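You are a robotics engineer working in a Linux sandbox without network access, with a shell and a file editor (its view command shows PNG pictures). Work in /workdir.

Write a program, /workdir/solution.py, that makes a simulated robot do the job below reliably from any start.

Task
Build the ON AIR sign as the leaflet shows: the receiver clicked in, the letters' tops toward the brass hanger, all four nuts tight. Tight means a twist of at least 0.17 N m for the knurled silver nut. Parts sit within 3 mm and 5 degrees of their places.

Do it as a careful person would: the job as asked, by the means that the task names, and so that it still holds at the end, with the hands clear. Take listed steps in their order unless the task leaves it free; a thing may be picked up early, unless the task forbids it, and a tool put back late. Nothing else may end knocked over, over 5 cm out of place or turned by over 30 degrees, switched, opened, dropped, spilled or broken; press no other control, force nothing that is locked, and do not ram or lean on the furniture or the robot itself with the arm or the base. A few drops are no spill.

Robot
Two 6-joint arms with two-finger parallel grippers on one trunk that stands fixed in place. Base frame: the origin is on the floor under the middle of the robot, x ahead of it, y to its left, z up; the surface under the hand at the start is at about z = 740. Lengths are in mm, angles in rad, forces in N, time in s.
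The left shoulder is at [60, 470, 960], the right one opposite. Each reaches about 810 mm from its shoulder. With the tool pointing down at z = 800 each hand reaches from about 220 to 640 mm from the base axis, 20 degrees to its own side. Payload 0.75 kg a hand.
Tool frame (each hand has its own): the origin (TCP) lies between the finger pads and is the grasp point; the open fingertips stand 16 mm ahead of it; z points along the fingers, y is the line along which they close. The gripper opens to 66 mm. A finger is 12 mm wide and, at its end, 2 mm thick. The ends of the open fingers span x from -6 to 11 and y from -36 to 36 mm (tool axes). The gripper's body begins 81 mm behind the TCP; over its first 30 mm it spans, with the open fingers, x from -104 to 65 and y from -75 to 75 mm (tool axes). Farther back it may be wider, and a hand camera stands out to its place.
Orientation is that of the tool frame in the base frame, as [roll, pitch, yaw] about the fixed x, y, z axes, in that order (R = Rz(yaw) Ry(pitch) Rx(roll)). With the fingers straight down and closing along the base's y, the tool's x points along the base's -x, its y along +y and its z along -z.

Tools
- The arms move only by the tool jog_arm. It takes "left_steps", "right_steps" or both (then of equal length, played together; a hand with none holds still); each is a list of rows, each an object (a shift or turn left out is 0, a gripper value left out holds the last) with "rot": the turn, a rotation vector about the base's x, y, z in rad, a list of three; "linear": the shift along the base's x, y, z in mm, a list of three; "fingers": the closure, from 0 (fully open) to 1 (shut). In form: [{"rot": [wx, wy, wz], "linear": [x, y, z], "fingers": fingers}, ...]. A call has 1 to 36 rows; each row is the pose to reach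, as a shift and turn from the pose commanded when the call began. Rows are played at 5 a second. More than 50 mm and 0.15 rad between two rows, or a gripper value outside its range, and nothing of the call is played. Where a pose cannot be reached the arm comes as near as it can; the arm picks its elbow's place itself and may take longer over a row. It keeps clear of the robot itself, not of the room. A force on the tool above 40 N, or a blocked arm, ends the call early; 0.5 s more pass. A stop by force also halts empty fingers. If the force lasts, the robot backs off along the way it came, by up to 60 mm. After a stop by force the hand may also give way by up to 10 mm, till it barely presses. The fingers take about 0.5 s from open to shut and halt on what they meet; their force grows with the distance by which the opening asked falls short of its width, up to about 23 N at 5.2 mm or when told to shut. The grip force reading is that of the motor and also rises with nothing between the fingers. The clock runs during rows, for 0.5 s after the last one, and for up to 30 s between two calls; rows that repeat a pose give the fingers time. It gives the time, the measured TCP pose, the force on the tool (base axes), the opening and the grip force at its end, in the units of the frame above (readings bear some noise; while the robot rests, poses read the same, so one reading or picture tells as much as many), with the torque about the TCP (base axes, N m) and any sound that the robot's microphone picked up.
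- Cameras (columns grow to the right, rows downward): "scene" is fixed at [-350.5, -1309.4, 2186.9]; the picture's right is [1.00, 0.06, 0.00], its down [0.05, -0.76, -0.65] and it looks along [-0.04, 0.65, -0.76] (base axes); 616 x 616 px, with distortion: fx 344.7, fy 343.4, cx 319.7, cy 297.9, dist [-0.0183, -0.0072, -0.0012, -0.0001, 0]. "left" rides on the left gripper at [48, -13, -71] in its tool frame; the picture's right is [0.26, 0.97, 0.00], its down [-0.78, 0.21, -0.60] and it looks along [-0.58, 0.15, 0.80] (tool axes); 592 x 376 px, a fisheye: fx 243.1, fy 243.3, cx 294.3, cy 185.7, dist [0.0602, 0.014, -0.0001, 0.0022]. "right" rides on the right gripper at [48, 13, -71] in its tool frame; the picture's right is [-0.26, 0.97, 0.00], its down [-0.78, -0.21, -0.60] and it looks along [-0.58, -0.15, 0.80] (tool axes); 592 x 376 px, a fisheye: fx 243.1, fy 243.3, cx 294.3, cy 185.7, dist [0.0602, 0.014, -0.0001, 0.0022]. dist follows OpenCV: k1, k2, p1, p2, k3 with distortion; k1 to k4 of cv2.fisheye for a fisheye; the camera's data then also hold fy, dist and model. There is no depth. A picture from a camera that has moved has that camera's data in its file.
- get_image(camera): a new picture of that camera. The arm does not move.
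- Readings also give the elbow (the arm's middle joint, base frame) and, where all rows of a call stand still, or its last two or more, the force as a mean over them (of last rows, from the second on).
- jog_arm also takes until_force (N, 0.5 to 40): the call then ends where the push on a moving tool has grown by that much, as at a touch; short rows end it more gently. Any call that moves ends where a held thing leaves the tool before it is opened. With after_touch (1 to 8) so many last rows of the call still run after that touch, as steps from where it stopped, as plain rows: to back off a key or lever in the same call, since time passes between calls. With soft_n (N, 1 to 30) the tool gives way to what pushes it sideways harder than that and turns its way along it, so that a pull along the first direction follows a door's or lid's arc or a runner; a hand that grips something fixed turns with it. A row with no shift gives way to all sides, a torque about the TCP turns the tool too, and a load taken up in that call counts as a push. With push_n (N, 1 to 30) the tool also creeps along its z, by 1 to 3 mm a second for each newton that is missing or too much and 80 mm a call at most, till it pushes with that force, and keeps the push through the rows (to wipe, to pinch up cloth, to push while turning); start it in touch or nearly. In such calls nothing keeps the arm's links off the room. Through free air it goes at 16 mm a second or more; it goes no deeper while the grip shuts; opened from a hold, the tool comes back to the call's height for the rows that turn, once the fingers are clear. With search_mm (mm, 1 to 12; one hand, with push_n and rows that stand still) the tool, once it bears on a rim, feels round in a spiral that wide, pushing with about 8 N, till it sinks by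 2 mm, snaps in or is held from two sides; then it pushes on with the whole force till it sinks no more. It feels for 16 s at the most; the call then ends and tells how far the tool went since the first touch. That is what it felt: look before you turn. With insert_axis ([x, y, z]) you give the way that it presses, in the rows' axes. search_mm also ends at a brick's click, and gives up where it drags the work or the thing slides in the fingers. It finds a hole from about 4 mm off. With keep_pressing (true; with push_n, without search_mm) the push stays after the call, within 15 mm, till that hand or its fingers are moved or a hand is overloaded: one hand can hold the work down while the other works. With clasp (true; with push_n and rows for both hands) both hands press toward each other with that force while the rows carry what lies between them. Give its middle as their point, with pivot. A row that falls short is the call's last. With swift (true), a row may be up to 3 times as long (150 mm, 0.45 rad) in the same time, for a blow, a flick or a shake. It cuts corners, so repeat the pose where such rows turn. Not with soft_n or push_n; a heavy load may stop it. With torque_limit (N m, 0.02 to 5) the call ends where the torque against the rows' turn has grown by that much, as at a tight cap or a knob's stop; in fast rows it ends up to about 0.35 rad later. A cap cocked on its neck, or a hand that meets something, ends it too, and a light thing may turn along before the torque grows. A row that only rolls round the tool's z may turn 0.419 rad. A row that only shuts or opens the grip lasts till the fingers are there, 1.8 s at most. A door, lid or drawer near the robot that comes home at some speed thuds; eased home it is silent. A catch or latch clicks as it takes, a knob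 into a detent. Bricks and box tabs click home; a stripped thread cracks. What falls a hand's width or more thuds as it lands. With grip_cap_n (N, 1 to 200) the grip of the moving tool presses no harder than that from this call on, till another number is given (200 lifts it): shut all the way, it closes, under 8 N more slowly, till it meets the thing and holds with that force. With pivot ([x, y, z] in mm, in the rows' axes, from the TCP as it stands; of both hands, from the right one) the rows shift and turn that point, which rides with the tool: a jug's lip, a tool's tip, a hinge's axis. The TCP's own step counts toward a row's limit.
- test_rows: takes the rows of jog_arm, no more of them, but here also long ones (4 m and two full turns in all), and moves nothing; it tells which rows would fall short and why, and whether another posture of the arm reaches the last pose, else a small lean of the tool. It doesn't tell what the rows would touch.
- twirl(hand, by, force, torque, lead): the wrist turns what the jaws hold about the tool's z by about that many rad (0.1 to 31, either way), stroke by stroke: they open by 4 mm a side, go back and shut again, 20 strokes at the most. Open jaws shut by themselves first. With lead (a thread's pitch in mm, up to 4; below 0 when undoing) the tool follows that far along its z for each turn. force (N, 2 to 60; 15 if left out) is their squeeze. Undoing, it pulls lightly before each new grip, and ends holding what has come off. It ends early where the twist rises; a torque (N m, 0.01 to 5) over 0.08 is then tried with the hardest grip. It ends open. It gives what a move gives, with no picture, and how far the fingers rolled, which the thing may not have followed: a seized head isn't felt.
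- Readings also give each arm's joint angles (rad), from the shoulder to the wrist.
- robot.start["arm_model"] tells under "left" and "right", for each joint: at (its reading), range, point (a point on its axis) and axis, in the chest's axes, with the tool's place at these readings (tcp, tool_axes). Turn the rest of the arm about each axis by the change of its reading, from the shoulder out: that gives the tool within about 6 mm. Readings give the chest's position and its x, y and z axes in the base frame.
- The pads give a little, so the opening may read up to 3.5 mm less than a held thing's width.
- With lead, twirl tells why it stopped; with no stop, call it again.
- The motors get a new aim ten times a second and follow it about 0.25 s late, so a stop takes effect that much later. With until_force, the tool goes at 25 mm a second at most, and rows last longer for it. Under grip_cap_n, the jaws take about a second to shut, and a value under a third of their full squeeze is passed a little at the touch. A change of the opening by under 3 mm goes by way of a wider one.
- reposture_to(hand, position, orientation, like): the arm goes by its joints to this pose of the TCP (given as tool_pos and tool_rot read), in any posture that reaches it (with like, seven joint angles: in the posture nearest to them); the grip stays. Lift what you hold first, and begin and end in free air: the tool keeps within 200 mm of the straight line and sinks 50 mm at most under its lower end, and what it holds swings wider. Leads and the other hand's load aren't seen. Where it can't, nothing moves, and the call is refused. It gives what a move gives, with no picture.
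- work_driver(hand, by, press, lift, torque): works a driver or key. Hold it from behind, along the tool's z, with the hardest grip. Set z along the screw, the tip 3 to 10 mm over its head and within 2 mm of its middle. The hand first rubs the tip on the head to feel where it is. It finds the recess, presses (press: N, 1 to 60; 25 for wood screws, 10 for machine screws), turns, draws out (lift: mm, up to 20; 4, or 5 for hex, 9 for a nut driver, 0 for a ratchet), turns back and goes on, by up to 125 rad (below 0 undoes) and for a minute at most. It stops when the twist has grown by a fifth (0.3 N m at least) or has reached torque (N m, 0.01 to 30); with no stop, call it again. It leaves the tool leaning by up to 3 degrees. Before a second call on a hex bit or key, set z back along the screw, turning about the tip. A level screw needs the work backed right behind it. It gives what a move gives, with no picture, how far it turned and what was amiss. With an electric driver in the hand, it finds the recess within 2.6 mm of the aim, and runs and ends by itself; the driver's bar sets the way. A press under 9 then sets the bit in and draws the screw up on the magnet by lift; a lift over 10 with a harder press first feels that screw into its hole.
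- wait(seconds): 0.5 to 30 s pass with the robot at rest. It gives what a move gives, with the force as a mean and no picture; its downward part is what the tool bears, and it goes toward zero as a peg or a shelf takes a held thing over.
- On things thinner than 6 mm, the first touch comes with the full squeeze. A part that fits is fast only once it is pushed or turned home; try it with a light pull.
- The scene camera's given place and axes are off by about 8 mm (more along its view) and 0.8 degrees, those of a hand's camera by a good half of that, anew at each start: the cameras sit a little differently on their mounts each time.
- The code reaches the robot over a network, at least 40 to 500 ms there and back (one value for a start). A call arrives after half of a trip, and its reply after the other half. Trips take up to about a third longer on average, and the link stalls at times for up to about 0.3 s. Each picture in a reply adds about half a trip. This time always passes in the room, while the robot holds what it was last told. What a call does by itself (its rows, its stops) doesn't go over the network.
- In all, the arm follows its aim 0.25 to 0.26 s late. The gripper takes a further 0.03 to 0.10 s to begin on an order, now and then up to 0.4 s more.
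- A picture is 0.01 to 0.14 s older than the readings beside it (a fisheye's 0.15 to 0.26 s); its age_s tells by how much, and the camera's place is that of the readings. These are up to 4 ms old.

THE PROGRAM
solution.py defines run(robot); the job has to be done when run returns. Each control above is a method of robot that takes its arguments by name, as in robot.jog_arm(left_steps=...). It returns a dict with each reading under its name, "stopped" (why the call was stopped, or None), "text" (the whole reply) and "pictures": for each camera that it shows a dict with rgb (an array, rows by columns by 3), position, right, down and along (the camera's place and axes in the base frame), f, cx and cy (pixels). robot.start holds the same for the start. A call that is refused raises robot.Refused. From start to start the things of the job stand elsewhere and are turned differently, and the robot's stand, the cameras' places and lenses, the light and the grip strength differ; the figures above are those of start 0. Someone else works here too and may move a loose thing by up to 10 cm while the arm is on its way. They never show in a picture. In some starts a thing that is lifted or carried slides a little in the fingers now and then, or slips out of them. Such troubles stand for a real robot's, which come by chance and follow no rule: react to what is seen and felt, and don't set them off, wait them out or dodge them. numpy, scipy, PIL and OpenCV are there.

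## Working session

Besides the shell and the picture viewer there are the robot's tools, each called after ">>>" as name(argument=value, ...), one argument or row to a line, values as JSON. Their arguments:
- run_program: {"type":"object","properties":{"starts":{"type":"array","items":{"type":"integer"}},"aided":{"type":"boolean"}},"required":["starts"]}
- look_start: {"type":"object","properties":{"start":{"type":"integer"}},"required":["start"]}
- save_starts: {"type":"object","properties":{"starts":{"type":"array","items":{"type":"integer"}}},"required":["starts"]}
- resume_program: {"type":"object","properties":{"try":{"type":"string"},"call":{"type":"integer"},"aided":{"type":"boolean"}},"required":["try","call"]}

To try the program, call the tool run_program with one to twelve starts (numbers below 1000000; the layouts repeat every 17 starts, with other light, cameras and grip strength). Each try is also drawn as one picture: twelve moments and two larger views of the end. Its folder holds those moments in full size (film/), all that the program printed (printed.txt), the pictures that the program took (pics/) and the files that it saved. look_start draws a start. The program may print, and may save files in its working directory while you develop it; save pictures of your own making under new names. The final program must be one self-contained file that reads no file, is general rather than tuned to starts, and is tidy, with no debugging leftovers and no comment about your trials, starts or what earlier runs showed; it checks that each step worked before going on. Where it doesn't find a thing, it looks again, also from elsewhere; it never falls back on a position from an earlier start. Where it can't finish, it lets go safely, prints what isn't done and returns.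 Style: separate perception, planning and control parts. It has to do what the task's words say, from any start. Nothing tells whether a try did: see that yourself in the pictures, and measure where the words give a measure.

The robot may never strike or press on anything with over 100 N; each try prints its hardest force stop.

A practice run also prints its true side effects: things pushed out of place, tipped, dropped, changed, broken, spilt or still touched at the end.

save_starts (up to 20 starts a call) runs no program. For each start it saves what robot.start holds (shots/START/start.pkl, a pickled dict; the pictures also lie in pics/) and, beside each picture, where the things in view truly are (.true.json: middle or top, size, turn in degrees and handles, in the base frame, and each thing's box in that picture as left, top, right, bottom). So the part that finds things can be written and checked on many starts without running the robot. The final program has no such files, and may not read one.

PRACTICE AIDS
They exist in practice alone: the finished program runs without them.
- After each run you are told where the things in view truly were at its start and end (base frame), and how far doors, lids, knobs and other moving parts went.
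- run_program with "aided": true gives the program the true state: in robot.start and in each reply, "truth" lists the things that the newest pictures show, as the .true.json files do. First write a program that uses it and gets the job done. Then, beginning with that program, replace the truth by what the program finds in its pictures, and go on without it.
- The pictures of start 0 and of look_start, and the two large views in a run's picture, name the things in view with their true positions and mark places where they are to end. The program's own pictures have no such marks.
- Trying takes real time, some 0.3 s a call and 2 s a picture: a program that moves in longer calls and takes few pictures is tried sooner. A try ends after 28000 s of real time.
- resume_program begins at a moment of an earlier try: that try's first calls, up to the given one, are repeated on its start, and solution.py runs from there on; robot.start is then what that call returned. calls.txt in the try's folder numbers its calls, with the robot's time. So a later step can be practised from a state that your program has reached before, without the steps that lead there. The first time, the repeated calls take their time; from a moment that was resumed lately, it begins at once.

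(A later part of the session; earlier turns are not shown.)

```bash
cd /workdir; cat src/j_job.py
```

```text
# =====================================================================================
# The job
# =====================================================================================

class Builder(Handler):
    """Builds the sign in the leaflet's order, one checked step after another."""

    ORDER = [(kind, stud) for kind in ("receiver", "long", "frame", "short", "plate", "nut")
             for stud in (range(4) if kind in ROUND else [None])]
    MOST_FRUITLESS_STEPS = 20
    # Turning a nut: the opening between strokes, and the fingertips' heights over the board at which
    # they grip firmly, and at which they pass over a letter beside the nut.
    NUT_OPENING, FIRM, SHALLOW = 31.0, (52.5, 57.5), (57.3, 60.7)
    # The turn that a nut runs freely, the least turn that makes it tight, the twist that it has to
    # withstand, and the wrist's own friction.
    FREE_RUN, TIGHT_RUN, TWIST, IDLE_TWIST = 35.6, 37.4, 0.17, 0.12

    def __init__(self, robot):
        super().__init__(robot)
        self.sited, self.searches = False, 0

    # ----- the board

    def slide_board(self, goal):
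        grasp, arms = self.planner.board_grasp(self.calibration.board(), goal), self.arms
        if grasp is None:
            raise Trouble("the back board can't be taken hold of")
        hand = grasp.hand
        trace("SLIDE", hand, goal[:3, 3], lean_of(grasp.grip), grasp.width)
        self.travel(hand, raised(self.calibration.board() @ grasp.grip, 40 if self.scene.has("plate") else 80), OPEN)
        arms.move(hand, raised(self.sight(hand, insist=True) @ grasp.grip, 22), opening=grasp.opening)
        hold = self.sight(hand, insist=True) @ grasp.grip
        arms.move(hand, hold, 8)
        arms.settle(hand, raised(hold, -0.5), Slack(1.5, 1.0, 0.02, 0.03), tries=3)
        board = self.sight(hand)
        self.close_on(grasp, "board")
        held = inverse(arms.tool(hand)) @ board
        try:
            for _ in range(3):
                if norm(step_between(arms.tool(hand) @ held, goal)[:2]) > 6:
                    arms.move(hand, goal @ inverse(held), 7)
        finally:
            self.calibration.set_board(arms.tool(hand) @ held, 6, 0.1)
        self.leave(hand)

    def bring_board(self):
        """Slides the board to where the arms reach all of it, after moving aside what lies in its way."""
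        route = self.planner.route()
        if route is None:
            raise Trouble("no place was found for the back board")
        sweep = self.planner.sweep(route)
        for _ in range(12):
            things = self.planner.in_the_way(sweep)
            if not things:
                for goal in route[1:]:
                    self.slide_board(goal)
                self.sited = True
                return
            if not any(self.shift(thing, sweep) for thing in things):
                break
            if self.scene.uncovered:
                self.look_again(self.scene.uncovered.pop())
        raise Trouble("the way for the back board can't be cleared")

    def leave(self, hand, room=8.0):
        """Lets go of the sign and sees where that has got to."""
        self.arms.relax(hand)
        self.withdraw(hand, room)
        self.arms.set_opening(hand, OPEN)
        self.sight(hand, insist=True)

    # ----- fitting

    def depths(self, hand, seat):
        """How deep the load is over its studs or in its socket, at each mouth, and how far it is to the side."""
        load, board = self.load[hand], self.sight(hand)
        off = carry(inverse(board) @ self.arms.tool(hand) @ load.pose, mouths(load.kind)) - carry(seat, mouths(load.kind))
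        trace("depths", ENTRY[load.kind] - off[:, 2], "aside", (off @ (seat @ inverse(load.pose))[:3, :3])[:, :2].ravel(), "F", self.arms.reading[hand + "_wrist_force"])
        return ENTRY[load.kind] - off[:, 2], norm(off[:, :2], axis=1).max()

    def aim(self, hand, seat):
        """Brings the load to 3 mm above its studs or socket, on the line that a dip will follow. Gives its height."""
        load, arms = self.load[hand], self.arms
        mouth = raised(seat, ENTRY[load.kind])
        slack = Slack(0.5, 1.5, 0.012, 0.03 if load.kind in ROUND else 0.01 if load.kind == "receiver" else 0.004)
        for _ in range(4):
            board = self.sight(hand)
            point = carry(load.pose, -HEIGHT[load.kind] * UP)
            goal = pose(-3 * arms.dip_line(hand, point)) @ board @ mouth @ inverse(load.pose)
            if arms.settle(hand, goal, slack, point, tries=3) == 0:
                break
        height = (arms.tool(hand) @ load.pose)[2, 3] - (board @ mouth)[2, 3]
        trace_aim(self, hand, board @ mouth, height, point, _)
        return height

    def introduce(self, hand, seat):
        """Gets the load started on its studs or in its socket; a nut only onto its stud's tip."""
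        load, arms = self.load[hand], self.arms
        mouth = raised(seat, ENTRY[load.kind])
        self.travel(hand, self.calibration.board() @ raised(mouth, 20) @ inverse(load.pose))
        for attempt in range(5):
            board = self.sight(hand, insist=True)
            if has_slid(load.kind, load.pose, load.grasp.grip):
                raise Trouble(f"the {NAMES[load.kind]} has slid in the fingers")
            arms.move(hand, board @ raised(mouth, 5) @ inverse(load.pose), 10)
            arms.dip(hand, self.aim(hand, seat) + 7, carry(load.pose, -HEIGHT[load.kind] * UP))
            depths, aside = self.depths(hand, seat)
            if load.kind == "nut":
                if aside < 1.4 + 0.4 * np.clip(depths[0], 0, 3) and depths[0] > -1.5:
                    return
            else:
                if depths.min() < 2.5:
                    arms.feel_in(hand, 3 + attempt // 2)
                    depths, aside = self.depths(hand, seat)
                if depths.min() > 2.5 and aside < 3:
                    return
            arms.rise(hand, max(depths.max(), 0) + 10, 6)
        raise Trouble(f"the {NAMES[load.kind]} would not go into its place")

    def lower(self, hand, seat):
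        load = self.load[hand]
        for _ in range(3):
            short = load.overhang() if load.kind in ROUND else 0.0
            self.arms.move(hand, self.calibration.board() @ raised(seat, short - 1.5) @ inverse(load.pose), 6)
            if self.depths(hand, seat)[0].min() > ENTRY[load.kind] - short - 4:
                return
        raise Trouble(f"the {NAMES[load.kind]} stuck on its way down")

    def start_nut(self, hand, seat, stud):
        """Turns the held nut onto its stud, and off again unless it runs true."""
        arms, room = self.arms, self.arms.roll_room(hand)[0]
        bound = arms.spin(hand, room, 0, 0.25, 0.15)
        depths, aside = self.depths(hand, seat)
        ahead, back = arms.roll_room(hand)
        if bound or aside > 2.8 or depths[0] > 5:
            arms.spin(hand, -min(room - ahead + 1, back), 0, 0.25, 0.3)
            raise Trouble("the nut did not take on its stud")
        self.scene.nut_turns[stud] = room - ahead

    def keep_height(self, hand, low, high):
        """Brings the fingertips to between these heights over the board."""
        for _ in range(2):
            tips = self.arms.tool(hand)[2, 3] - FINGERTIP - self.calibration.board()[2, 3]
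            if not low <= tips <= high:
                self.arms.dip(hand, tips - (low + high) / 2, FINGERTIP * UP)

    def wind_back(self, hand, stud):
        """Opens the fingers and turns them back round the nut."""
        self.arms.set_opening(hand, self.NUT_OPENING)
        heights = self.SHALLOW if on_letter(STUDS[stud], self.NUT_OPENING / 2 + 10) else self.FIRM
        for lift in (0, 2, 4):
            self.keep_height(hand, *np.add(heights, lift))
            if not self.arms.spin(hand, -self.arms.roll_room(hand)[1], self.NUT_OPENING, 0.4, 0.2):
                return
        raise Trouble("the open fingers met something")

    def stroke(self, hand, stud, angle, pace):
        """Grips the nut and turns it. Tells whether it withstood the twist."""
        arms, turns = self.arms, self.scene.nut_turns
        room = arms.roll_room(hand)[0]
        try:
            stopped = arms.spin(hand, min(angle, room), 0, pace, self.TWIST)
        finally:
            turns[stud] += room - arms.roll_room(hand)[0]
            trace("stroke", stud, pace, turns[stud], arms.tool(hand)[:3, 3], arms.gap(hand), arms.twist(hand))
        if arms.gap(hand) < RADIUS["nut"]:
            raise Trouble("the fingers slipped off the nut")
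        return stopped or arms.twist(hand) > self.IDLE_TWIST + self.TWIST

    def tighten(self, hand, stud):
        """Runs a nut down, then turns it slowly till it withstands the twist; twice over if that comes early."""
        turns, withstood = self.scene.nut_turns, False
        for _ in range(14):
            self.wind_back(hand, stud)
            again, free = withstood, self.FREE_RUN - turns[stud]
            if free > 0.4 and not again:
                withstood = self.stroke(hand, stud, free, 0.4)
                continue
            self.keep_height(hand, *self.FIRM)
            withstood = self.stroke(hand, stud, 3.6, 0.11)
            if withstood and (again or turns[stud] > self.TIGHT_RUN):
                return
        raise Trouble("the nut would not get tight")

    def click_in(self, hand):
        for force in (14, 19):
            if not self.arms.clicked:
                self.arms.press(hand, force)
        if not self.arms.clicked:
            raise Trouble("the receiver did not click")

    def fasten(self, hand, kind, stud):
        """Clicks the receiver in, or tightens a nut and then turns it on as far as the grip allows; and lets go."""
        if kind == "receiver":
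            self.click_in(hand)
        elif kind == "nut":
            self.tighten(hand, stud)
        self.scene.fastened.add((kind, stud))
        if kind == "nut":
            self.arms.spin(hand, 0.55, 0, 0.06)
            trace("push", stud, self.arms.twist(hand), self.arms.gap(hand), self.arms.reading[hand + "_finger_force"])
        self.leave(hand, 20.0 if kind == "receiver" else 8.0)
        trace_seated(self, hand, kind, stud)

    def fit(self, thing, grasp, stud=None):
        hand, kind = grasp.hand, thing.kind
        self.take(thing, grasp)
        seat = self.planner.seat_for(hand, self.load[hand], stud)
        if seat is None:
            raise Trouble(f"the place of the {NAMES[kind]} is out of reach")
        trace("FIT", kind, stud, hand, self.planner.distance(hand, carry(self.calibration.board(), seat[:3, 3])))
        self.introduce(hand, seat)
        if kind == "nut":
            self.start_nut(hand, seat, stud)
        elif kind != "receiver":
            self.lower(hand, seat)
        self.load[hand] = None
        self.scene.fitted.add((kind, stud))
        self.fasten(hand, kind, stud)

    def return_to(self, kind, stud):
        """Comes back to a part that is in its place but not yet fast: round a nut, or on top of the receiver."""
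        arms = self.arms
        hand, tool = self.planner.reach_for(kind, stud, -6.5 if kind == "nut" else 0.0)
        if tool is None:
            raise Trouble(f"the {NAMES[kind]} is out of reach")
        self.travel(hand, self.calibration.board() @ raised(tool, 45), OPEN)
        arms.move(hand, self.sight(hand, insist=True) @ raised(tool, 18), 10, self.NUT_OPENING + 3 if kind == "nut" else 0)
        point = FINGERTIP * UP
        above = pose(-16 * arms.dip_line(hand, point)) @ self.sight(hand) @ tool
        arms.settle(hand, above, Slack(0.8, 1.5, 0.012, 0.1), point)
        arms.dip(hand, 16, point)
        if kind == "nut":
            self.keep_height(hand, *self.FIRM)
            arms.set_opening(hand, 0)
            if arms.gap(hand) < RADIUS["nut"]:
                self.scene.fitted.discard((kind, stud))
                self.scene.unsure.append(arms.tool(hand)[:2, 3])
                raise Trouble("the nut was no longer on its stud")
        self.fasten(hand, kind, stud)

    # ----- the order of things

    def search(self, kind):
        """For want of a thing to take: looks where a panel lay, moves what hinders or hides it, or looks all over."""
        scene = self.scene
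        if scene.uncovered:
            return self.look_again(scene.uncovered.pop())
        for part in scene.loose(kind):
            if any(self.shift(thing, disc_mask(part.xy, 90)) for thing in self.planner.hindrances(part)):
                return
        self.searches += 1
        plate = scene.panels.get("plate")
        if kind not in PANELS and plate and not scene.loose(kind) and self.searches in (1, 3) \
                and self.shift(plate, hull_mask(corners(plate.pose, PANEL))):
            return
        take_stock(scene, self.look_over_table(), self.calibration)
        if not scene.loose(kind) and kind not in scene.panels:
            scene.misses.clear()
            raise Trouble(f"no {NAMES[kind]} was found")

    def fit_panel(self, kind):
        panel = self.scene.panels.get(kind)
        grasp = panel and self.planner.panel_grasp(panel)
        if grasp:
            self.fit(panel, grasp)
        elif panel is None:
            self.search(kind)
        elif not self.shift(panel):
            raise Trouble(f"the {NAMES[kind]} is out of reach")

    def fit_part(self, kind, studs):
        choice = self.planner.next_part(kind, studs)
        if choice is not None:
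            self.fit(*choice)
        elif not any(self.shift(part, taker=self.planner.hands_for(kind, studs[0])[0]) for part in self.scene.loose(kind)):
            self.search(kind)

    def undone(self):
        return [entry for entry in self.ORDER if entry not in self.scene.fastened]

    def advance(self):
        """Takes the next step."""
        if not self.arms.clicked and not self.scene.has("plate"):
            self.scene.fastened.discard(("receiver", None))
        kind = self.undone()[0][0]
        studs = [stud for other, stud in self.undone() if other == kind]
        slack = [stud for stud in studs if self.scene.has(kind, stud)]
        trace("STEP", kind, studs, "t", float(self.arms.reading["t"]))
        if self.scene.bare is None:
            self.survey()
        elif not self.planner.board_in_reach(575 if self.sited else 535):
            self.bring_board()
        elif slack:
            self.return_to(kind, slack[0])
        elif kind in PANELS:
            self.fit_panel(kind)
        else:
            self.fit_part(kind, studs)

    def build(self):
        fewest, fruitless, shaken = len(self.ORDER), 0, False
        while self.undone() and fruitless < self.MOST_FRUITLESS_STEPS:
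            try:
                if shaken:
                    self.recover()
                    shaken = False
                self.advance()
            except Trouble as trouble:
                print("Setback:", trouble)
                trace("SETBACK", trouble, "t", float(self.arms.reading["t"]))
                shaken = True
            fruitless += 1
            if len(self.undone()) < fewest:
                fewest, fruitless, self.searches = len(self.undone()), 0, 0

    def stand_clear(self):
        """Lets go of everything and takes the hands away."""
        for _ in range(3):
            try:
                self.free_hands()
                for hand in HANDS:
                    self.park(hand)
                return
            except Trouble as trouble:
                print("Setback:", trouble)


def run(robot):
    builder = Builder(robot)
    builder.build()
    builder.stand_clear()
    left = [NAMES[kind] for kind, _ in builder.undone()]
    print("Not done: " + ", ".join(left) if left else "The sign is built.")
```

```bash
cd /workdir; cat src/i_handling.py
```

```text
@dataclass(eq=False)
class Load(Thing):
    """A held thing: its pose in the tool's axes, how it was taken, and from where."""
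    grasp: Grasp = None
    source: np.ndarray = None

    def overhang(self):
        """How far the fingertips stand below the thing's underside."""
        tips = [(x, side * self.grasp.width / 2, FINGERTIP) for x in (-1, 9) for side in (-1, 1)]
        return max(0.0, -HEIGHT[self.kind] - carry(inverse(self.pose), tips)[:, 2].min())


class Handler:
    """Gets about, looks, takes things and puts them down."""

    # The left hand's views of the table as (x, y, z, yaw, lean, opening); the right hand's are their mirror image.
    SURVEY = [(280, 400, 930, 0, -0.15, 66), (290, 230, 930, 0, -0.1, 66), (290, 60, 930, 0, -0.1, 66),
              (400, 40, 920, -0.9, 0, 66), (380, 100, 900, -0.2, 0.1, 33), (470, 70, 920, -0.5, 0.3, 66),
              (540, 230, 930, -0.2, 0.3, 66), (480, 230, 930, -1.4, 0.1, 66), (530, 400, 930, 0, 0.1, 66),
              (410, 400, 930, 0, 0, 66)]
    SIDE = {"left": 1, "right": -1}
    CLEAR_HEIGHT = 850.0

    def __init__(self, robot):
        self.calibration, self.scene = Calibration(), Scene()
        self.arms = Arms(robot, self.calibration)
        self.planner = Planner(self.calibration, self.scene)
        self.load = {hand: None for hand in HANDS}
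        self.survey_shifts = itertools.cycle((0, 25, -15, 45))

    # ----- getting about and looking

    def travel(self, hand, goal, opening=None):
        other = HANDS[hand == "left"]
        if self.SIDE[other] * self.arms.tool(other)[1, 3] < 330 and self.SIDE[hand] * goal[1, 3] < 330:
            self.park(other)
        load = self.load[hand]
        points = gripper_points(round(max(self.arms.gap(hand), opening or 0)))
        points = points if load is None else np.vstack([points, load_points(load)])
        path = self.planner.path(hand, self.arms.tool(hand), goal, points, self.planner.relief())
        if path is None:
            raise Trouble("a pose was out of reach")
        self.arms.follow(hand, path, 22.0 if load and load.kind in PANELS else 36.0, opening)

    def park(self, hand):
        self.travel(hand, tool_pose([280, 400 * self.SIDE[hand], 930], 0, -0.15), None if self.load[hand] else OPEN)

    def look_at(self, xy, turn):
        hand, tool = self.planner.viewpoint(xy, turn)
        self.travel(hand, tool, OPEN)
        return self.arms.look(hand)

    def look_again(self, xy):
        take_stock(self.scene, [self.look_at(xy, turn) for turn in (-0.8, 0.8)], self.calibration)

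    def look_over_table(self):
        """Pictures of the whole table, each time from other places."""
        views, shift = [], next(self.survey_shifts)
        for hand, side in self.SIDE.items():
            for x, y, z, yaw, lean, opening in self.SURVEY:
                self.travel(hand, tool_pose([x - abs(shift), side * (y + shift), z], side * yaw, lean), opening)
                views.append(self.arms.look(hand))
        return views

    def survey(self):
        """Calibrates the cameras and the arms, and finds out what lies where."""
        for hand in HANDS:
            self.park(hand)
        views = self.look_over_table()
        for hand in HANDS:
            own = [view for view in views if view.hand == hand]
            self.calibration.mount[hand] = fit_mount(own, self.arms.nominal_mount[hand])[0]
        views = [self.arms.prepare(view) for view in views]
        if not all(calibrate_on_board(views, self.calibration).values()):
            raise Trouble("the back board wasn't found")
        take_stock(self.scene, views, self.calibration)

    def sight(self, hand, insist=False):
        """The board as the hand's camera sees it now; the hand's load is measured in the same picture."""
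        view = self.arms.look(hand)
        if self.load[hand]:
            self.check_load(hand, view)
        board = track_board(view, self.calibration, self.scene, self.load[hand])
        if board is None and insist:
            raise Trouble("the back board was no longer in its place")
        return self.calibration.board() if board is None else board

    def find_board(self):
        xy = self.calibration.board()[:2, 3]
        view = self.look_at(xy, 0.0)
        if track_board(view, self.calibration, self.scene) is None:
            views = [view] + [self.look_at(xy, turn) for turn in (-0.8, 0.8)]
            if not find_board_again(views, self.calibration, self.scene) \
                    and not find_board_again(self.look_over_table(), self.calibration, self.scene):
                raise Trouble("the back board wasn't found")

    # ----- taking and putting down

    def refit(self, hand, thing, span):
        """Corrects a thing's pose by a new picture. Tells whether the thing was seen."""
        view = self.arms.look(hand)
        camera = self.calibration.camera(view)
        if thing.kind in PANELS:
            fit = refit_panel(view, camera, thing.kind, thing.pose, span)
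            found = fit and fit.pose
        else:
            found = refit_part(view, camera, thing, span)
        if found is not None:
            thing.pose = found
        return found is not None

    def grips(self, grasp):
        return grasp.width - 4.5 < self.arms.gap(grasp.hand) < grasp.width + 1.5

    def close_on(self, grasp, kind):
        self.arms.set_opening(grasp.hand, 0)
        trace("grip", kind, self.arms.gap(grasp.hand), grasp.width)
        if not self.grips(grasp):
            raise Trouble(f"the fingers missed the {NAMES[kind]}")

    def take(self, thing, grasp):
        hand, arms = grasp.hand, self.arms
        trace("TAKE", thing.kind, hand, thing.xy, "lean", lean_of(grasp.grip), "cost", float(grasp.cost))
        try:
            self.travel(hand, raised(thing.pose @ grasp.grip, 70), OPEN)
            self.refit(hand, thing, 12)
            arms.move(hand, raised(thing.pose @ grasp.grip, max(HEIGHT[thing.kind], 14) + 10), opening=grasp.opening)
            if not self.refit(hand, thing, 6):
                raise Trouble(f"the {NAMES[thing.kind]} was no longer in its place")
            arms.move(hand, thing.pose @ grasp.grip, 8)
            for _ in range(2):
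                self.refit(hand, thing, 3)
                slack = Slack(0.7 if thing.kind == "nut" else 1.2, 1.2, 0.02, 0.03)
                if arms.settle(hand, thing.pose @ grasp.grip, slack, tries=2) == 0:
                    break
            self.close_on(grasp, thing.kind)
        except Trouble:
            self.scene.doubt(thing)
            raise
        self.load[hand] = Load(thing.kind, gripped(thing, arms.tool(hand), grasp.grip), grasp=grasp, source=thing.pose)
        self.scene.remove(thing)
        if thing.kind in PANELS:
            self.scene.uncovered.append(thing.xy)
        arms.rise(hand, 40, 10)
        self.check_load(hand, arms.look(hand))

    def holds(self, hand):
        return self.arms.gap(hand) > self.load[hand].grasp.width - 4.5

    def check_load(self, hand, view):
        """Measures where the load sits between the fingers."""
        load = self.load[hand]
        if not self.holds(hand):
            raise Trouble(f"the {NAMES[load.kind]} slipped out of the fingers")
        held = measure_held(view, self.calibration.mount[hand], load.kind, load.pose)
        if held is not None:
            load.pose = held

    def put_down(self, hand, place):
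        arms, load = self.arms, self.load[hand]
        self.travel(hand, raised(place, 25) @ inverse(load.pose))
        self.check_load(hand, arms.look(hand))
        low = raised(place, load.overhang())
        arms.move(hand, raised(low, 3) @ inverse(load.pose), 8)
        arms.dip(hand, (arms.tool(hand) @ load.pose)[2, 3] - low[2, 3] + 3, carry(load.pose, -HEIGHT[load.kind] * UP))
        now = arms.tool(hand) @ load.pose
        trace("put", now[:3, 3] - place[:3, 3], np.degrees(lean_of(now)), load.overhang())
        if now[2, 3] > low[2, 3] + 5:
            raise Trouble(f"the {NAMES[load.kind]} met something as it was put down")
        thing = Thing(load.kind, level_pose(now[:2, 3], place[2, 3], yaw_of(now)))
        arms.set_opening(hand, load.grasp.opening)
        self.load[hand] = None
        self.scene.add(thing)
        arms.rise(hand, 40)
        if not self.refit(hand, thing, 8):
            self.scene.remove(thing)
            self.scene.unsure.append(thing.xy)
            raise Trouble(f"the {NAMES[thing.kind]} didn't stay where it was put")

    def shift(self, thing, keep_free=None, taker=None):
        """Puts a thing somewhere handier, outside `keep_free`. Tells whether there was a way to."""
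        if thing.kind in PANELS:
            plan = self.planner.panel_aside(thing, keep_free)
        else:
            plan = self.planner.transfer(thing, taker or self.planner.taker(thing), keep_free)
        if plan is not None:
            grasp, place = plan
            self.take(thing, grasp)
            self.put_down(grasp.hand, place)
        return plan is not None

    def withdraw(self, hand, room=8.0):
        """Lifts a hand straight up out of the work, with its load or else with the fingers opened by `room`."""
        arms, load = self.arms, self.load[hand]
        if load and not self.holds(hand):
            self.scene.unsure.append(arms.tool(hand)[:2, 3])
            self.load[hand] = load = None
        if not load and arms.gap(hand) < OPEN - 4:
            arms.set_opening(hand, arms.gap(hand) + room)
        height = min(self.CLEAR_HEIGHT - arms.tool(hand)[2, 3], 80)
        if height > 3:
            arms.rise(hand, height, 8 if load else 12)

    def free_hands(self):
        for hand in HANDS:
            self.withdraw(hand)
            if self.load[hand]:
                self.put_down(hand, self.load[hand].source)

    def recover(self):
        """After a setback: empties the hands and looks again at all that may have changed."""
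        self.scene.mishaps += [(hand, self.arms.tool(hand)) for hand in HANDS if self.arms.tool(hand)[2, 3] < 880]
        self.free_hands()
        if self.scene.bare is not None:
            self.find_board()
        while self.scene.unsure:
            self.look_again(self.scene.unsure.pop())
```

```bash
cd /workdir; cat src/h_control.py
```

```text
# =====================================================================================
# Control
# =====================================================================================

class Trouble(Exception):
    """A step did not work out."""


@dataclass
class Slack:
    """How far a tool may be from its goal."""
    shift: float
    height: float
    lean: float
    yaw: float


class Arms:
    """Moves the arms in true poses, making up for their calibrated errors and their joints' friction."""

    # How far each joint gives way to a load, in rad for each N m.
    GIVE = np.array([0.012, 0.0045, 0.0033, 0.014, 0.008, 0.0])

    def __init__(self, robot, calibration):
        self.robot, self.calibration = robot, calibration
        self.q, self.reading, self.clicked, self._blind = {}, None, False, {}
        # What the readings don't tell: how far the joints trail their commands, and which way each tool
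        # is commanded to point (with the number of readings that this rests on).
        self.lag = {hand: np.zeros(6) for hand in HANDS}
        self.axis = {hand: (-UP, 5) for hand in HANDS}
        self._read(robot.start)
        self.nominal_mount = {hand: inverse(calibration.kinematics[hand].forward(self.q[hand]))
                              @ self._camera_pose(robot.start["pictures"][hand]) for hand in HANDS}
        calibration.mount = dict(self.nominal_mount)

    @staticmethod
    def _camera_pose(picture):
        axes = Rotation.from_matrix(np.c_[picture["right"], picture["down"], picture["along"]]).as_matrix()
        return pose(picture["position"], axes)

    def _read(self, reply):
        self.reading = reply
        for sound in re.findall("snap|pop", str(reply.get("heard"))):
            self.clicked = sound == "snap"
        for hand in HANDS:
            axes = Rotation.from_euler("xyz", reply[hand + "_tool_rot"]).as_matrix()
            q = self.calibration.kinematics[hand].backward(pose(reply[hand + "_tool_pos"], axes))
            self.q[hand] = np.delete(reply[hand + "_joint angles"], 2) if q is None else q
        return reply

    def tool(self, hand):
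        return self.calibration.tool(hand, self.q[hand])

    def gap(self, hand):
        return self.reading[hand + "_finger_gap"]

    def look(self, hand):
        picture = self.robot.get_image(camera=hand)["pictures"][hand]
        q = self.calibration.kinematics[hand].backward(self._camera_pose(picture) @ inverse(self.nominal_mount[hand]))
        self.q[hand] = self.q[hand] if q is None else q
        image = cv2.GaussianBlur(np.asarray(picture["rgb"], np.float32), (0, 0), 0.7)
        return self.prepare(View(hand, self.q[hand], self.gap(hand), Lens(picture), image))

    def prepare(self, view):
        mount = self.calibration.mount[view.hand]
        key = (round(view.gap), mount.tobytes())
        if key not in self._blind:
            self._blind[key] = view.lens.blind(mount, view.gap)
        view.blind = self._blind[key]
        view.wood = table_colour(view, self.calibration.camera(view))
        return view

    def _sag(self, hand, q):
        """How far the joints' commands lie from their readings by gravity, and by friction on top of that."""
        kinematics = self.calibration.kinematics[hand]
        reach = norm((carry(kinematics.forward(q), -kinematics.HAND * UP) - kinematics.shoulder)[:2]) / 500
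        return (np.array([0.0, 0.005 - 0.0256 * reach, -0.013, -0.001, 0.004, 0.005]),
                np.array([0.0035, 0.0139 * reach - 0.001, 0.0075, 0.0025, 0.0025, 0.0048]))

    def _commanded(self, hand, q, lag=0.0):
        return self.calibration.kinematics[hand].forward(q + self._sag(hand, q)[0] + lag)

    def _felt_lag(self, hand):
        """How far the joints trail their commands, going by the load on the motors."""
        load = np.r_[np.divide(self.reading[hand + "_wrist_force"], 1000), self.reading[hand + "_moment"]]
        return -self.GIVE * (load @ self.calibration.kinematics[hand].slopes(self.q[hand], np.zeros(3)))

    def _jog(self, hand, rows, opening=None, **options):
        """Plays rows. Tells whether they ended early as one of the options asks; any other early end is a trouble."""
        if opening is not None:
            rows = [dict(row, fingers=float(np.clip(1 - opening / OPEN, 0, 1))) for row in rows]
        before, lag, (axis, count) = self.q[hand], self.lag[hand], self.axis[hand]
        try:
            reply = self._read(self.robot.jog_arm(**{hand + "_steps": rows}, **options))
        except self.robot.Refused as refusal:
            raise Trouble(f"a move was refused: {refusal}") from refusal
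        q, stop, short = self.q[hand], reply["stopped"], "out of reach" in reply["text"]
        if stop or short or "push_n" in options:
            self.lag[hand] = np.zeros(6) if stop else self._felt_lag(hand)
            self.axis[hand] = self._commanded(hand, q, self.lag[hand])[:3, 2], 1
        else:
            left = lag + before - q
            self.lag[hand] = np.r_[left[:3], np.clip(left, np.minimum(lag, 0), np.maximum(lag, 0))[3:]]
            axis = count * rot(rows[-1].get("rot", np.zeros(3))) @ axis + self._commanded(hand, q)[:3, 2]
            self.axis[hand] = axis / norm(axis), count + 1
        trace_jog(self, hand, options, reply)
        if short:
            raise Trouble(f"the {hand} arm fell short of a pose")
        if stop and "push_n" not in options and not ("torque_limit" in options and "torque grew" in stop):
            raise Trouble(f"the {hand} arm {stop.split(';')[0].split(' (the')[0]}")
        return bool(stop)

    def _play(self, hand, aims, opening, trust):
        """Aims the joints at these readings, a row each. `trust`: the share of a miss that is taken for lag."""
        origin = self._commanded(hand, self.q[hand], self.lag[hand])
        commands = [self._commanded(hand, q) for q in aims]
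        first = step_between(origin, commands[0])
        if norm(first[:3]) > 40 or norm(first[3:]) > 0.12:
            commands.insert(0, blend(origin, commands[0], 0.5))
        self._jog(hand, [{"linear": (command[:3, 3] - origin[:3, 3]).tolist(),
                          "rot": rotvec(command[:3, :3] @ origin[:3, :3].T).tolist()} for command in commands], opening)
        self.lag[hand] = trust * np.clip(aims[-1] - self.q[hand], -0.06, 0.06)

    def _through(self, hand, targets, opening=None, trust=0.5):
        """Leads each joint by its friction while it moves, and leaves it unloaded at the end."""
        aims, previous, lead = [], self.q[hand], np.zeros(6)
        for q in targets:
            moving = np.abs(q - previous) > 0.0007
            lead = np.where(moving, np.sign(q - previous), lead)
            previous = np.where(moving, q, previous)
            aims.append(q + lead * self._sag(hand, q)[1])
        aims += [aims[-1], aims[-1], targets[-1]]
        while aims:
            count = 30 if len(aims) > 35 else 35
            batch, aims = aims[:count], aims[count:]
            self._play(hand, batch, opening, 1.0 if aims else trust)

    def follow(self, hand, path, pace, opening=None):
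        """Moves along these tool poses, `pace` mm a row at the most."""
        lengths = [max(norm(step[:3]), norm(step[3:]) * 320, 1e-6) for step in map(step_between, path, path[1:])]
        marks = np.r_[0, np.cumsum(lengths)]
        count = int(np.ceil(marks[-1] / pace))
        strides = np.r_[0.35, 0.8, np.ones(count - 2), 0.8, 0.35, 0.1] if count > 2 else np.ones(count)
        targets = []
        for mark in np.cumsum(strides) / strides.sum() * marks[-1]:
            i = min(np.searchsorted(marks, mark) - 1, len(lengths) - 1)
            targets.append(self.calibration.joints(hand, blend(path[i], path[i + 1], (mark - marks[i]) / lengths[i])))
        if any(q is None for q in targets):
            raise Trouble("a pose was out of reach")
        self._through(hand, targets, opening)
        trace("moved", hand, path[-1][:3, 3], "by", float(marks[-1]), "miss", self.tool(hand)[:3, 3] - path[-1][:3, 3], np.degrees(step_between(path[-1], self.tool(hand))[3:]))

    def move(self, hand, goal, pace=20.0, opening=None):
        self.follow(hand, [self.tool(hand), goal], pace, opening)

    def rise(self, hand, height, pace=12.0):
        self.move(hand, raised(self.tool(hand), height), pace)

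    def _corrections(self, hand, goal, point, slack):
        """The joint changes that bring a point on the tool to its place; joints that are near enough rest."""
        q, aim = self.q[hand], self.calibration.joints(hand, goal)
        if aim is None:
            raise Trouble("a pose was out of reach")
        slopes = self.calibration.kinematics[hand].slopes(q, point)[[0, 1, 2, 5]]
        change = np.where(np.abs(aim - q) > slack.lean, aim - q, 0.0)
        free = [0, 1, 2, 5]
        change[free] = 0
        miss = np.r_[carry(goal, point) - carry(self.tool(hand), point), rotvec(goal[:3, :3] @ self.tool(hand)[:3, :3].T)[2]]
        change[free] = np.linalg.solve(slopes[:, free], miss - slopes @ change)
        if abs(change[5]) < slack.yaw:
            change[5] = 0
            change[:3] = np.linalg.solve(slopes[:3, :3], miss[:3] - slopes[:3, 3:] @ change[3:])
        dip = slopes[:3, 1] / norm(slopes[:3, 1])
        if abs(change[0]) * norm(slopes[:3, 0]) < slack.shift:
            change[0] = 0
        if abs(change[2]) * norm(np.cross(slopes[:3, 2], dip)) < slack.shift:
            change[2] = 0
        change[1] = (miss[2] - np.delete(slopes[2] * change, 1).sum()) / slopes[2, 1]
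        if abs(change[1] * slopes[2, 1]) < slack.height:
            change[1] = 0
        return change

    def settle(self, hand, goal, slack, point=(0, 0, 0), tries=6):
        """Nudges the joints one by one till the tool is there. Gives the number of nudges."""
        for nudges in range(tries):
            change, before = self._corrections(hand, goal, point, slack), self.q[hand]
            if not change.any():
                return nudges
            self._through(hand, [before + change * share for share in (0.6, 1.0)])
            trace("nudge", 1000 * change, 1000 * (self.q[hand] - before), carry(self.tool(hand), point) - carry(goal, point))
        return tries

    def dip_line(self, hand, point):
        """The way that a point on the tool goes for each mm that the shoulder alone lowers it."""
        slope = self.calibration.kinematics[hand].slopes(self.q[hand], point)[:3, 1]
        return slope / -slope[2]

    def dip(self, hand, depth, point):
        """Lowers the tool by the shoulder joint alone, which keeps it to its line within a fraction of a mm."""
        slope = self.calibration.kinematics[hand].slopes(self.q[hand], point)[2, 1]
        change = -depth / slope * np.eye(6)[1]
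        self._through(hand, [self.q[hand] + share * change for share in np.linspace(0.1, 1, 5)], trust=1.0)

    def relax(self, hand):
        """Stops pushing on what the tool touches."""
        self.lag[hand] = self._felt_lag(hand)
        self._through(hand, [self.q[hand]])

    def set_opening(self, hand, opening):
        self._jog(hand, [{}] * 3, opening)

    def press(self, hand, force):
        """Presses along the fingers with this force."""
        self._jog(hand, [{}] * 8, push_n=force)

    def feel_in(self, hand, width):
        """Presses down and feels round for the hole."""
        self._jog(hand, [{}] * 3, push_n=9, search_mm=width, insert_axis=[0, 0, -1])

    def roll_room(self, hand):
        return self.calibration.kinematics[hand].roll_room(self.q[hand])

    def twist(self, hand):
        """The torque on the wrist against a clockwise turn, its own friction included."""
        axis = self.calibration.kinematics[hand].forward(self.q[hand])[:3, 2]
        return -float(axis @ self.reading[hand + "_moment"])

    def spin(self, hand, angle, opening, pace, limit=None):
        """Sets the opening, then turns the tool clockwise about its own axis. Tells whether it met the twist `limit`."""
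        turns = np.linspace(0, angle, int(abs(angle) / pace) + 2)[1:]
        rows = [{"rot": (wrapped(turn) * self.axis[hand][0]).tolist()} for turn in np.r_[0, 0, turns]]
        return self._jog(hand, rows, opening, **({"torque_limit": limit} if limit else {}))
```

```bash
cd /workdir; cat t48.py; echo ------; cat t47.py; echo -----; cat t25.py; echo ----; cat dv.py; echo ----; cat src/dev.py; echo ---; cat lg.py
```

```text
import sys,re
from dv import *
# ends of forward strokes late in the run: total true turn, Mz, grip force, board turn in that stroke
rows=[]
for f in sorted(glob.glob('runs/01[13]_start*/log.pkl')):
    run=f.split('/')[1]; L=open(f'runs/{run}/trace.txt').read().split('\n'); st,log=pickle.load(open(f,'rb'))
    fits=[(int(l.split()[0]),int(l.split()[3]),l.split()[4]) for l in L if ' FIT nut' in l]
    for (a,stud,hand),b in zip(fits,[f[0] for f in fits[1:]]+[len(log)]):
        prev=None; tot=0; out=[]; free=[]
        for i in range(a+1,b+1):
            n,k,r=log[i-1]
            if n!='jog_arm' or 'truth' not in r: continue
            h='left' if 'left_steps' in k else 'right'
            tr=r['truth']; bd=[t for t in tr if 'board' in t['name']]
            if not bd: continue
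            y=np.radians(bd[0]['yaw']); B=level_pose(np.array(bd[0]['centre'])-rot_z(y)@[0,12,0],754,y); at=carry(B,np.r_[STUDS[stud],0])
            nuts=[t for t in tr if 'nut' in t['name'] and t['centre'][2]>800 and norm(np.array(t['centre'][:2])-at[:2])<6]
            if not nuts: continue
            t=nuts[0]; y=t['yaw']-bd[0]['yaw']; roll=np.degrees((-1 if h=='left' else 1)*r[h+'_joint angles'][6]); fw='torque_limit' in k and k[h+'_steps'][-1].get('fingers')==1
            if fw and prev is not None:
                dr=roll-prev[1]; dn=dr+wrapped(-(y-prev[0])-dr+90,360)-90; tot+=dn
                if tot>2080 and r[h+'_finger_gap']>20: out.append('T%d M%.2f slip%d b%d %s'%(tot,r[h+'_moment'][2],dr-dn,bd[0]['yaw']-prev[2],'S' if r['stopped'] else '-'))
                elif r[h+'_finger_gap']>20: free.append(r[h+'_moment'][2]); g=r[h+'_finger_force']
            elif prev is not None and tot: tot+=wrapped(-(y-prev[0]),360)
            prev=(y,roll,bd[0]['yaw'])
        if out: print(run[9:],stud,hand[0],'g%.0f'%g,'free %.2f'%np.median(free),' | '.join(out[:5]))
------
from dv import *
import re
# per nut: fingertip height over the board at each jog call
for run in sys.argv[1:]:
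    st,log=pickle.load(open(f'runs/{run}/log.pkl','rb')); S=pickle.load(open(f'runs/{run}/snaps.pkl','rb'))
    L=open(f'runs/{run}/trace.txt').read().split('\n')
    fits=[(int(l.split()[0]),l.split()[3],l.split()[4]) for l in L if ' FIT nut' in l]; ks=sorted(S)
    for a,stud,hand in fits:
        b=min([k for k in ks if k>a]+[len(log)]); C=Calibration(); vars(C).update(S[b if b in S else a]['cal']); o=[]; on=False
        for i in range(a,b):
            n,k,r=log[i]
            if n!='jog_arm' or hand+'_steps' not in k: continue
            on|='torque_limit' in k
            if not on: continue
            q=np.array(r[hand+'_joint angles'])[[0,1,3,4,5,6]]; z=C.tool(hand,q)[2,3]-754-FINGERTIP
            rows=k[hand+'_steps']; f=rows[-1].get('fingers')
            tag=('F' if f==1 else 'b') if 'torque_limit' in k else 'o' if f is not None else 'c'
            o.append('%s%.1f%s'%(tag,z,'!' if r['stopped'] else '')+('(%d)'%round(r[hand+'_wrist_force'][2]) if tag=='b' else ''))
        print(run[-3:],stud,hand[0],' '.join(o))
-----
import sys
from dv import *
run=sys.argv[1]; a,b=int(sys.argv[2]),int(sys.argv[3])
st,log=pickle.load(open(f'runs/{run}/log.pkl','rb'))
S=pickle.load(open(f'runs/{run}/snaps.pkl','rb')); d=S[min(k for k in S if k>=b)] if max(S)>=b else S[max(S)]
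C=Calibration(); vars(C).update(d['cal'])
hand=sys.argv[4]
for i in range(a,b+1):
    n,k,r=log[i-1]
    if n!='jog_arm': print(i,n); continue
    if hand+'_steps' not in k: continue
    q=np.array(r[hand+'_joint angles'])[[0,1,3,4,5,6]]; T=C.tool(hand,q); B=C.board()
    tip=carry(inverse(B)@T,[0,0,12]); az=np.degrees(np.arctan2(*(inverse(B)@T)[[1,0],1]))
    tr=r.get('truth') or []
    nuts=[t for t in tr if 'nut' in t['name'] and t['centre'][2]>790]; bd=[t for t in tr if 'board' in t['name']]
    rows=k[hand+'_steps']
    print(i,len(rows),'f%.2f'%rows[-1].get('fingers',-1),'tip',tip.round(1),'az%4.0f'%az,'lean',np.degrees(T[:2,2]).round(1),'q5 %.2f'%q[5],'gap',r[hand+'_finger_gap'],r[hand+'_finger_force'],'F',r[hand+'_wrist_force'],'Mz',r[hand+'_moment'][2],[(t['centre'],t['yaw']) for t in nuts][-1:],[(t['centre'][:2],t['yaw']) for t in bd],(r['stopped'] or '')[:70])
----
import pickle,json,glob,sys,time
for f in sorted(glob.glob('/workdir/src/[a-z]_*.py')): exec(compile(open(f).read(),f,'exec'))
np.set_printoptions(precision=2,suppress=True,linewidth=220)
def trace(*a): pass
def grid(ims,out='tmp/a.png',cols=2,scale=1,rot=False):
    ims=[cv2.resize(np.ascontiguousarray(np.clip(i[::-1,::-1] if rot else i,0,255).astype(np.uint8)),None,fx=scale,fy=scale,interpolation=cv2.INTER_CUBIC) for i in ims]
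    ims=[np.dstack([i]*3) if i.ndim==2 else i for i in ims]
    h=max(i.shape[0] for i in ims); w=max(i.shape[1] for i in ims)
    M=np.zeros(((len(ims)+cols-1)//cols*h,cols*w,3),np.uint8)
    for k,i in enumerate(ims):
        M[k//cols*h:k//cols*h+i.shape[0],k%cols*w:k%cols*w+i.shape[1]]=i
        cv2.putText(M,str(k),(k%cols*w+3,k//cols*h+14),0,0.5,(255,255,0),1)
    cv2.imwrite(out,M[:,:,::-1])
def mkview(h,r,p): return View(h,np.array(r[h+'_joint angles'])[[0,1,3,4,5,6]],r[h+'_finger_gap'],Lens(p),cv2.GaussianBlur(p['rgb'].astype(np.float32),(0,0),.7))
def nominal(st,h):
    p=st['pictures'][h]; return inverse(pose(st[h+'_tool_pos'],Rotation.from_euler('xyz',st[h+'_tool_rot']).as_matrix()))@pose(p['position'],np.c_[p['right'],p['down'],p['along']])
def loadviews(run):
    st,log=pickle.load(open(f'runs/{run}/log.pkl','rb')); last=st; V=[]
    for i,(n,k,r) in enumerate(log):
        if 'left_tool_pos' in r: last=r
        if n=='get_image' and k['camera']!='scene': v=mkview(k['camera'],last,r['pictures'][k['camera']]); v.i=i; v.truth=r.get('truth'); V.append(v)
    return st,V
KIND={'studded back board':'board','gold frame':'frame','lettered clear plate':'plate','long silver spacer':'long','short black spacer':'short','white receiver':'receiver','knurled silver nut':'nut'}
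def truth(s):
    s%=17; T=[]
    for h in ('scene','left','right'):
        for t in json.load(open(f'shots/{s}/pics/000_{h}.true.json'))['things']:
            if t['name'] in KIND and not any(u['name']==t['name'] and np.hypot(*np.subtract(u['centre'],t['centre'])[:2])<3 for u in T): T.append(t)
    T=[(KIND[t['name']],np.array(t['centre'],float),np.radians(t['yaw'])) for t in T]
    T+={2:[('long',np.array([560.,-166,752]),0)],12:[('short',np.array([429.,348,747]),0)],13:[('short',np.array([548.,-88,747]),0)]}.get(s,[])
    return [(k,c-(rot_z(y)@[0,12,0] if k=='board' else 0),y) for k,c,y in T]
def overlay(v,cam,items,scale=2,gamma=.8):
    im=cv2.resize((255*(v.image/255.)**gamma).astype(np.uint8),None,fx=scale,fy=scale,interpolation=cv2.INTER_CUBIC)
    for outline,T in items:
        seen=inverse(cam)@T; E=outline(inverse(seen)[:3,3]); f=find_edges(v,seen,E,2)
        if f is None: continue
        uv=v.lens.project(carry(seen,f[0])); r=((f[1]-uv)*f[2]).sum(1)
        for u,w,e in zip(uv,f[3],r): cv2.circle(im,tuple(int(round(a)) for a in (u+.5)*scale-.5),1,(0,220,0) if w>0 and abs(e)<.8 else (255,0,255),-1)
    return im
_VC={}
def snap(run,call):
    """calibration, scene, load at the last snapshot at or before call; and a function giving prepared views by call number"""
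    S=pickle.load(open(f'runs/{run}/snaps.pkl','rb')); d=S[max(k for k in S if k<=call)]
    t=lambda x: x and Thing(*x)
    C=Calibration(); vars(C).update(d['cal']); sc=Scene(); vars(sc).update(d['scene'])
    sc.parts=[t(p) for p in d['parts']]; sc.panels={k:t(p) for k,p in d['panels'].items()}
    if run not in _VC: _VC.clear(); _VC[run]={v.i+1:v for v in loadviews(run)[1]}
    def view(i):
        v=_VC[run][i]
        if v.blind is None: v.blind=v.lens.blind(C.mount[v.hand],v.gap); v.wood=table_colour(v,C.camera(v))
        return v
    return C,sc,{k:t(p) for k,p in d['load'].items()},view
def true_board(v):
    for t in v.truth or []:
        if 'board' in t['name']: y=np.radians(t['yaw']); return level_pose(np.array(t['centre'])-rot_z(y)@[0,12,0],754,y)
----


class Recorder:
    def __init__(self, robot):
        self.robot, self.start, self.Refused, self.log = robot, robot.start, robot.Refused, []

    def __getattr__(self, name):
        def call(**k):
            try:
                r = getattr(self.robot, name)(**k)
            except self.Refused as e:
                self.log.append((name, k, {'refused': str(e)})); raise
            self.log.append((name, k, r)); return r
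        return call


_run, _init = run, Builder.__init__
TRACE, SNAPS, RESUME = [], {}, None


def snapshot(b):
    import copy
    t = lambda x: x and (x.kind, x.pose, x.weight)
    s = b.scene
    return copy.deepcopy(dict(cal={k: v for k, v in vars(b.calibration).items() if k != 'kinematics'}, arms={k: v for k, v in vars(b.arms).items() if k in ('q', 'lag', 'axis', 'clicked', 'nominal_mount')},
        parts=[t(p) for p in s.parts], panels={k: t(p) for k, p in s.panels.items()}, load={k: t(p) for k, p in b.load.items()},
        held={k: p and (vars(p.grasp), p.source) for k, p in b.load.items()}, job=dict(sited=b.sited, searches=b.searches),
        scene={k: v for k, v in vars(s).items() if k not in ('parts', 'panels')}))


def restore(b, d):
    t = lambda x: x and Thing(*x)
    vars(b.calibration).update(d['cal']); vars(b.arms).update(d['arms']); vars(b.scene).update(d['scene']); vars(b).update(d['job'])
    b.scene.parts = [t(p) for p in d['parts']]; b.scene.panels = {k: t(p) for k, p in d['panels'].items()}
    b.load = {k: p and Load(*p, grasp=Grasp(**d['held'][k][0]), source=d['held'][k][1]) for k, p in d['load'].items()}


def _dev_init(self, robot):
    globals()['BUILDER'] = self
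    if RESUME:
        import pickle, base64, zlib
        fake = dict(position=[0, 0, 0], right=[1, 0, 0], down=[0, 1, 0], along=[0, 0, 1])
        robot.start = dict(robot.start, pictures={h: fake for h in HANDS})
    _init(self, robot)
    if RESUME: restore(self, pickle.loads(zlib.decompress(base64.b64decode(RESUME))))


Builder.__init__ = _dev_init


def run(robot):
    import pickle, traceback
    rec = Recorder(robot)
    globals()['REC'] = rec
    try:
        _run(rec)
    except Exception:
        trace('CRASH', traceback.format_exc()); raise
    finally:
        pickle.dump((rec.start, rec.log), open('log.pkl', 'wb')); pickle.dump(SNAPS, open('snaps.pkl', 'wb'))
        if TRACE: open('trace.txt', 'w').write('\n'.join(TRACE) + '\n')


def trace(*a):
    np.set_printoptions(precision=2, suppress=True, linewidth=220)
    TRACE.append('%d ' % len(REC.log) + ' '.join('%.2f' % x if isinstance(x, float) else str(x) for x in a))
    if a[0] in ('STEP', 'FIT', 'SNAP', 'SETBACK', 'TAKE'): SNAPS[len(REC.log)] = snapshot(BUILDER)


def said(r):
    import re
    return ' | '.join(l for l in r['text'].split('\n') if not re.match('(left|right)[_ ]|chest|t: ', l))


def trace_jog(arms, hand, options, reply):
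    if reply["stopped"] or options or "heard" in reply["text"]:
        trace("jog", hand, options, arms.tool(hand)[:3, 3], reply[hand + "_wrist_force"], arms.gap(hand), said(reply))


def trace_aim(b, hand, mouth, height, point, rounds):
    load, tool = b.load[hand], b.arms.tool(hand); M = mouths(load.kind)
    off = carry(tool @ load.pose, M) + height * b.arms.dip_line(hand, point) - carry(mouth, M)
    trace("aim", load.kind, rounds, "h %.1f" % height, (off @ tool[:3, :3] * [1, 1, -1]).ravel(), "yaw %.2f" % np.degrees(step_between(mouth, tool @ load.pose)[5]))



def trace_seated(b, hand, kind, stud):
    if kind in ROUND:
        view = b.arms.look(hand); seated_share(view, b.calibration.camera(view), b.calibration.board(), kind, stud)
---
import pickle,sys,re
def load(run): return pickle.load(open(f'/workdir/runs/{run}/log.pkl','rb'))
if __name__=='__main__':
    st,log=load(sys.argv[1])
    for i in map(int,sys.argv[2:]):
        n,k,r=log[i-1]; k={a:(b if 'steps' not in a else (len(b),b[-1])) for a,b in k.items()}
        print(i,n,k); print('   ',{a:b for a,b in r.items() if not re.match('left_|right_|chest|truth|pictures|text',a)}); print('   ',' | '.join(l for l in r['text'].split('\n') if not re.match('(left|right)_(tool|joint|elbow)|chest',l)))
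```

```bash
cd /workdir; for d in runs/014_*; do echo "== $d"; grep -E "SETBACK" $d/trace.txt | cut -c1-140; done
```

```text
== runs/014_start205
664 SETBACK the fingers slipped off the nut t 1159.60
== runs/014_start206
602 SETBACK the left arm stopped in row 17 (left hand): the held thing left the tool t 1271.20
656 SETBACK the left arm stopped in row 12 (left hand): the held thing left the tool t 1446.00
== runs/014_start207
177 SETBACK the long silver spacer was no longer in its place t 346.30
617 SETBACK the right arm stopped in row 12 (right hand): the held thing left the tool t 1196.80
734 SETBACK the left arm stopped in row 12 (left hand): the held thing left the tool t 1522.10
819 SETBACK the right arm stopped in row 22 (right hand): the held thing left the tool t 1765.10
839 SETBACK the right arm stopped in row 12 (right hand): the held thing left the tool t 1814.30
== runs/014_start208
208 SETBACK the right arm stopped in row 10 (right hand): the held thing left the tool t 395.60
692 SETBACK the short black spacer would not go into its place t 1296.10
814 SETBACK the fingers slipped off the nut t 1524.80
912 SETBACK the right arm stopped in row 12 (right hand): the held thing left the tool t 1784.50
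== runs/014_start210
172 SETBACK the long silver spacer was no longer in its place t 322.00
== runs/014_start212
573 SETBACK the short black spacer didn't stay where it was put t 961.20
761 SETBACK the fingers slipped off the nut t 1332.00
== runs/014_start213
704 SETBACK the fingers slipped off the nut t 1379.00
806 SETBACK the fingers slipped off the nut t 1674.10
== runs/014_start214
233 SETBACK the long silver spacer was no longer in its place t 421.90
307 SETBACK no long silver spacer was found t 576.00
== runs/014_start217
156 SETBACK the long silver spacer was no longer in its place t 288.30
772 SETBACK the back board was no longer in its place t 1390.00
== runs/014_start218
518 SETBACK the left arm stopped in row 17 (left hand): the held thing left the tool t 1124.00
== runs/014_start219
672 SETBACK the fingers slipped off the nut t 1190.60
766 SETBACK the fingers slipped off the nut t 1388.10
== runs/014_start220
809 SETBACK the right arm stopped in row 12 (right hand): the held thing left the tool t 1540.20
827 SETBACK the right arm stopped in row 17 (right hand): the held thing left the tool t 1581.10
847 SETBACK the right arm stopped in row 12 (right hand): the held thing left the tool t 1623.80
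```

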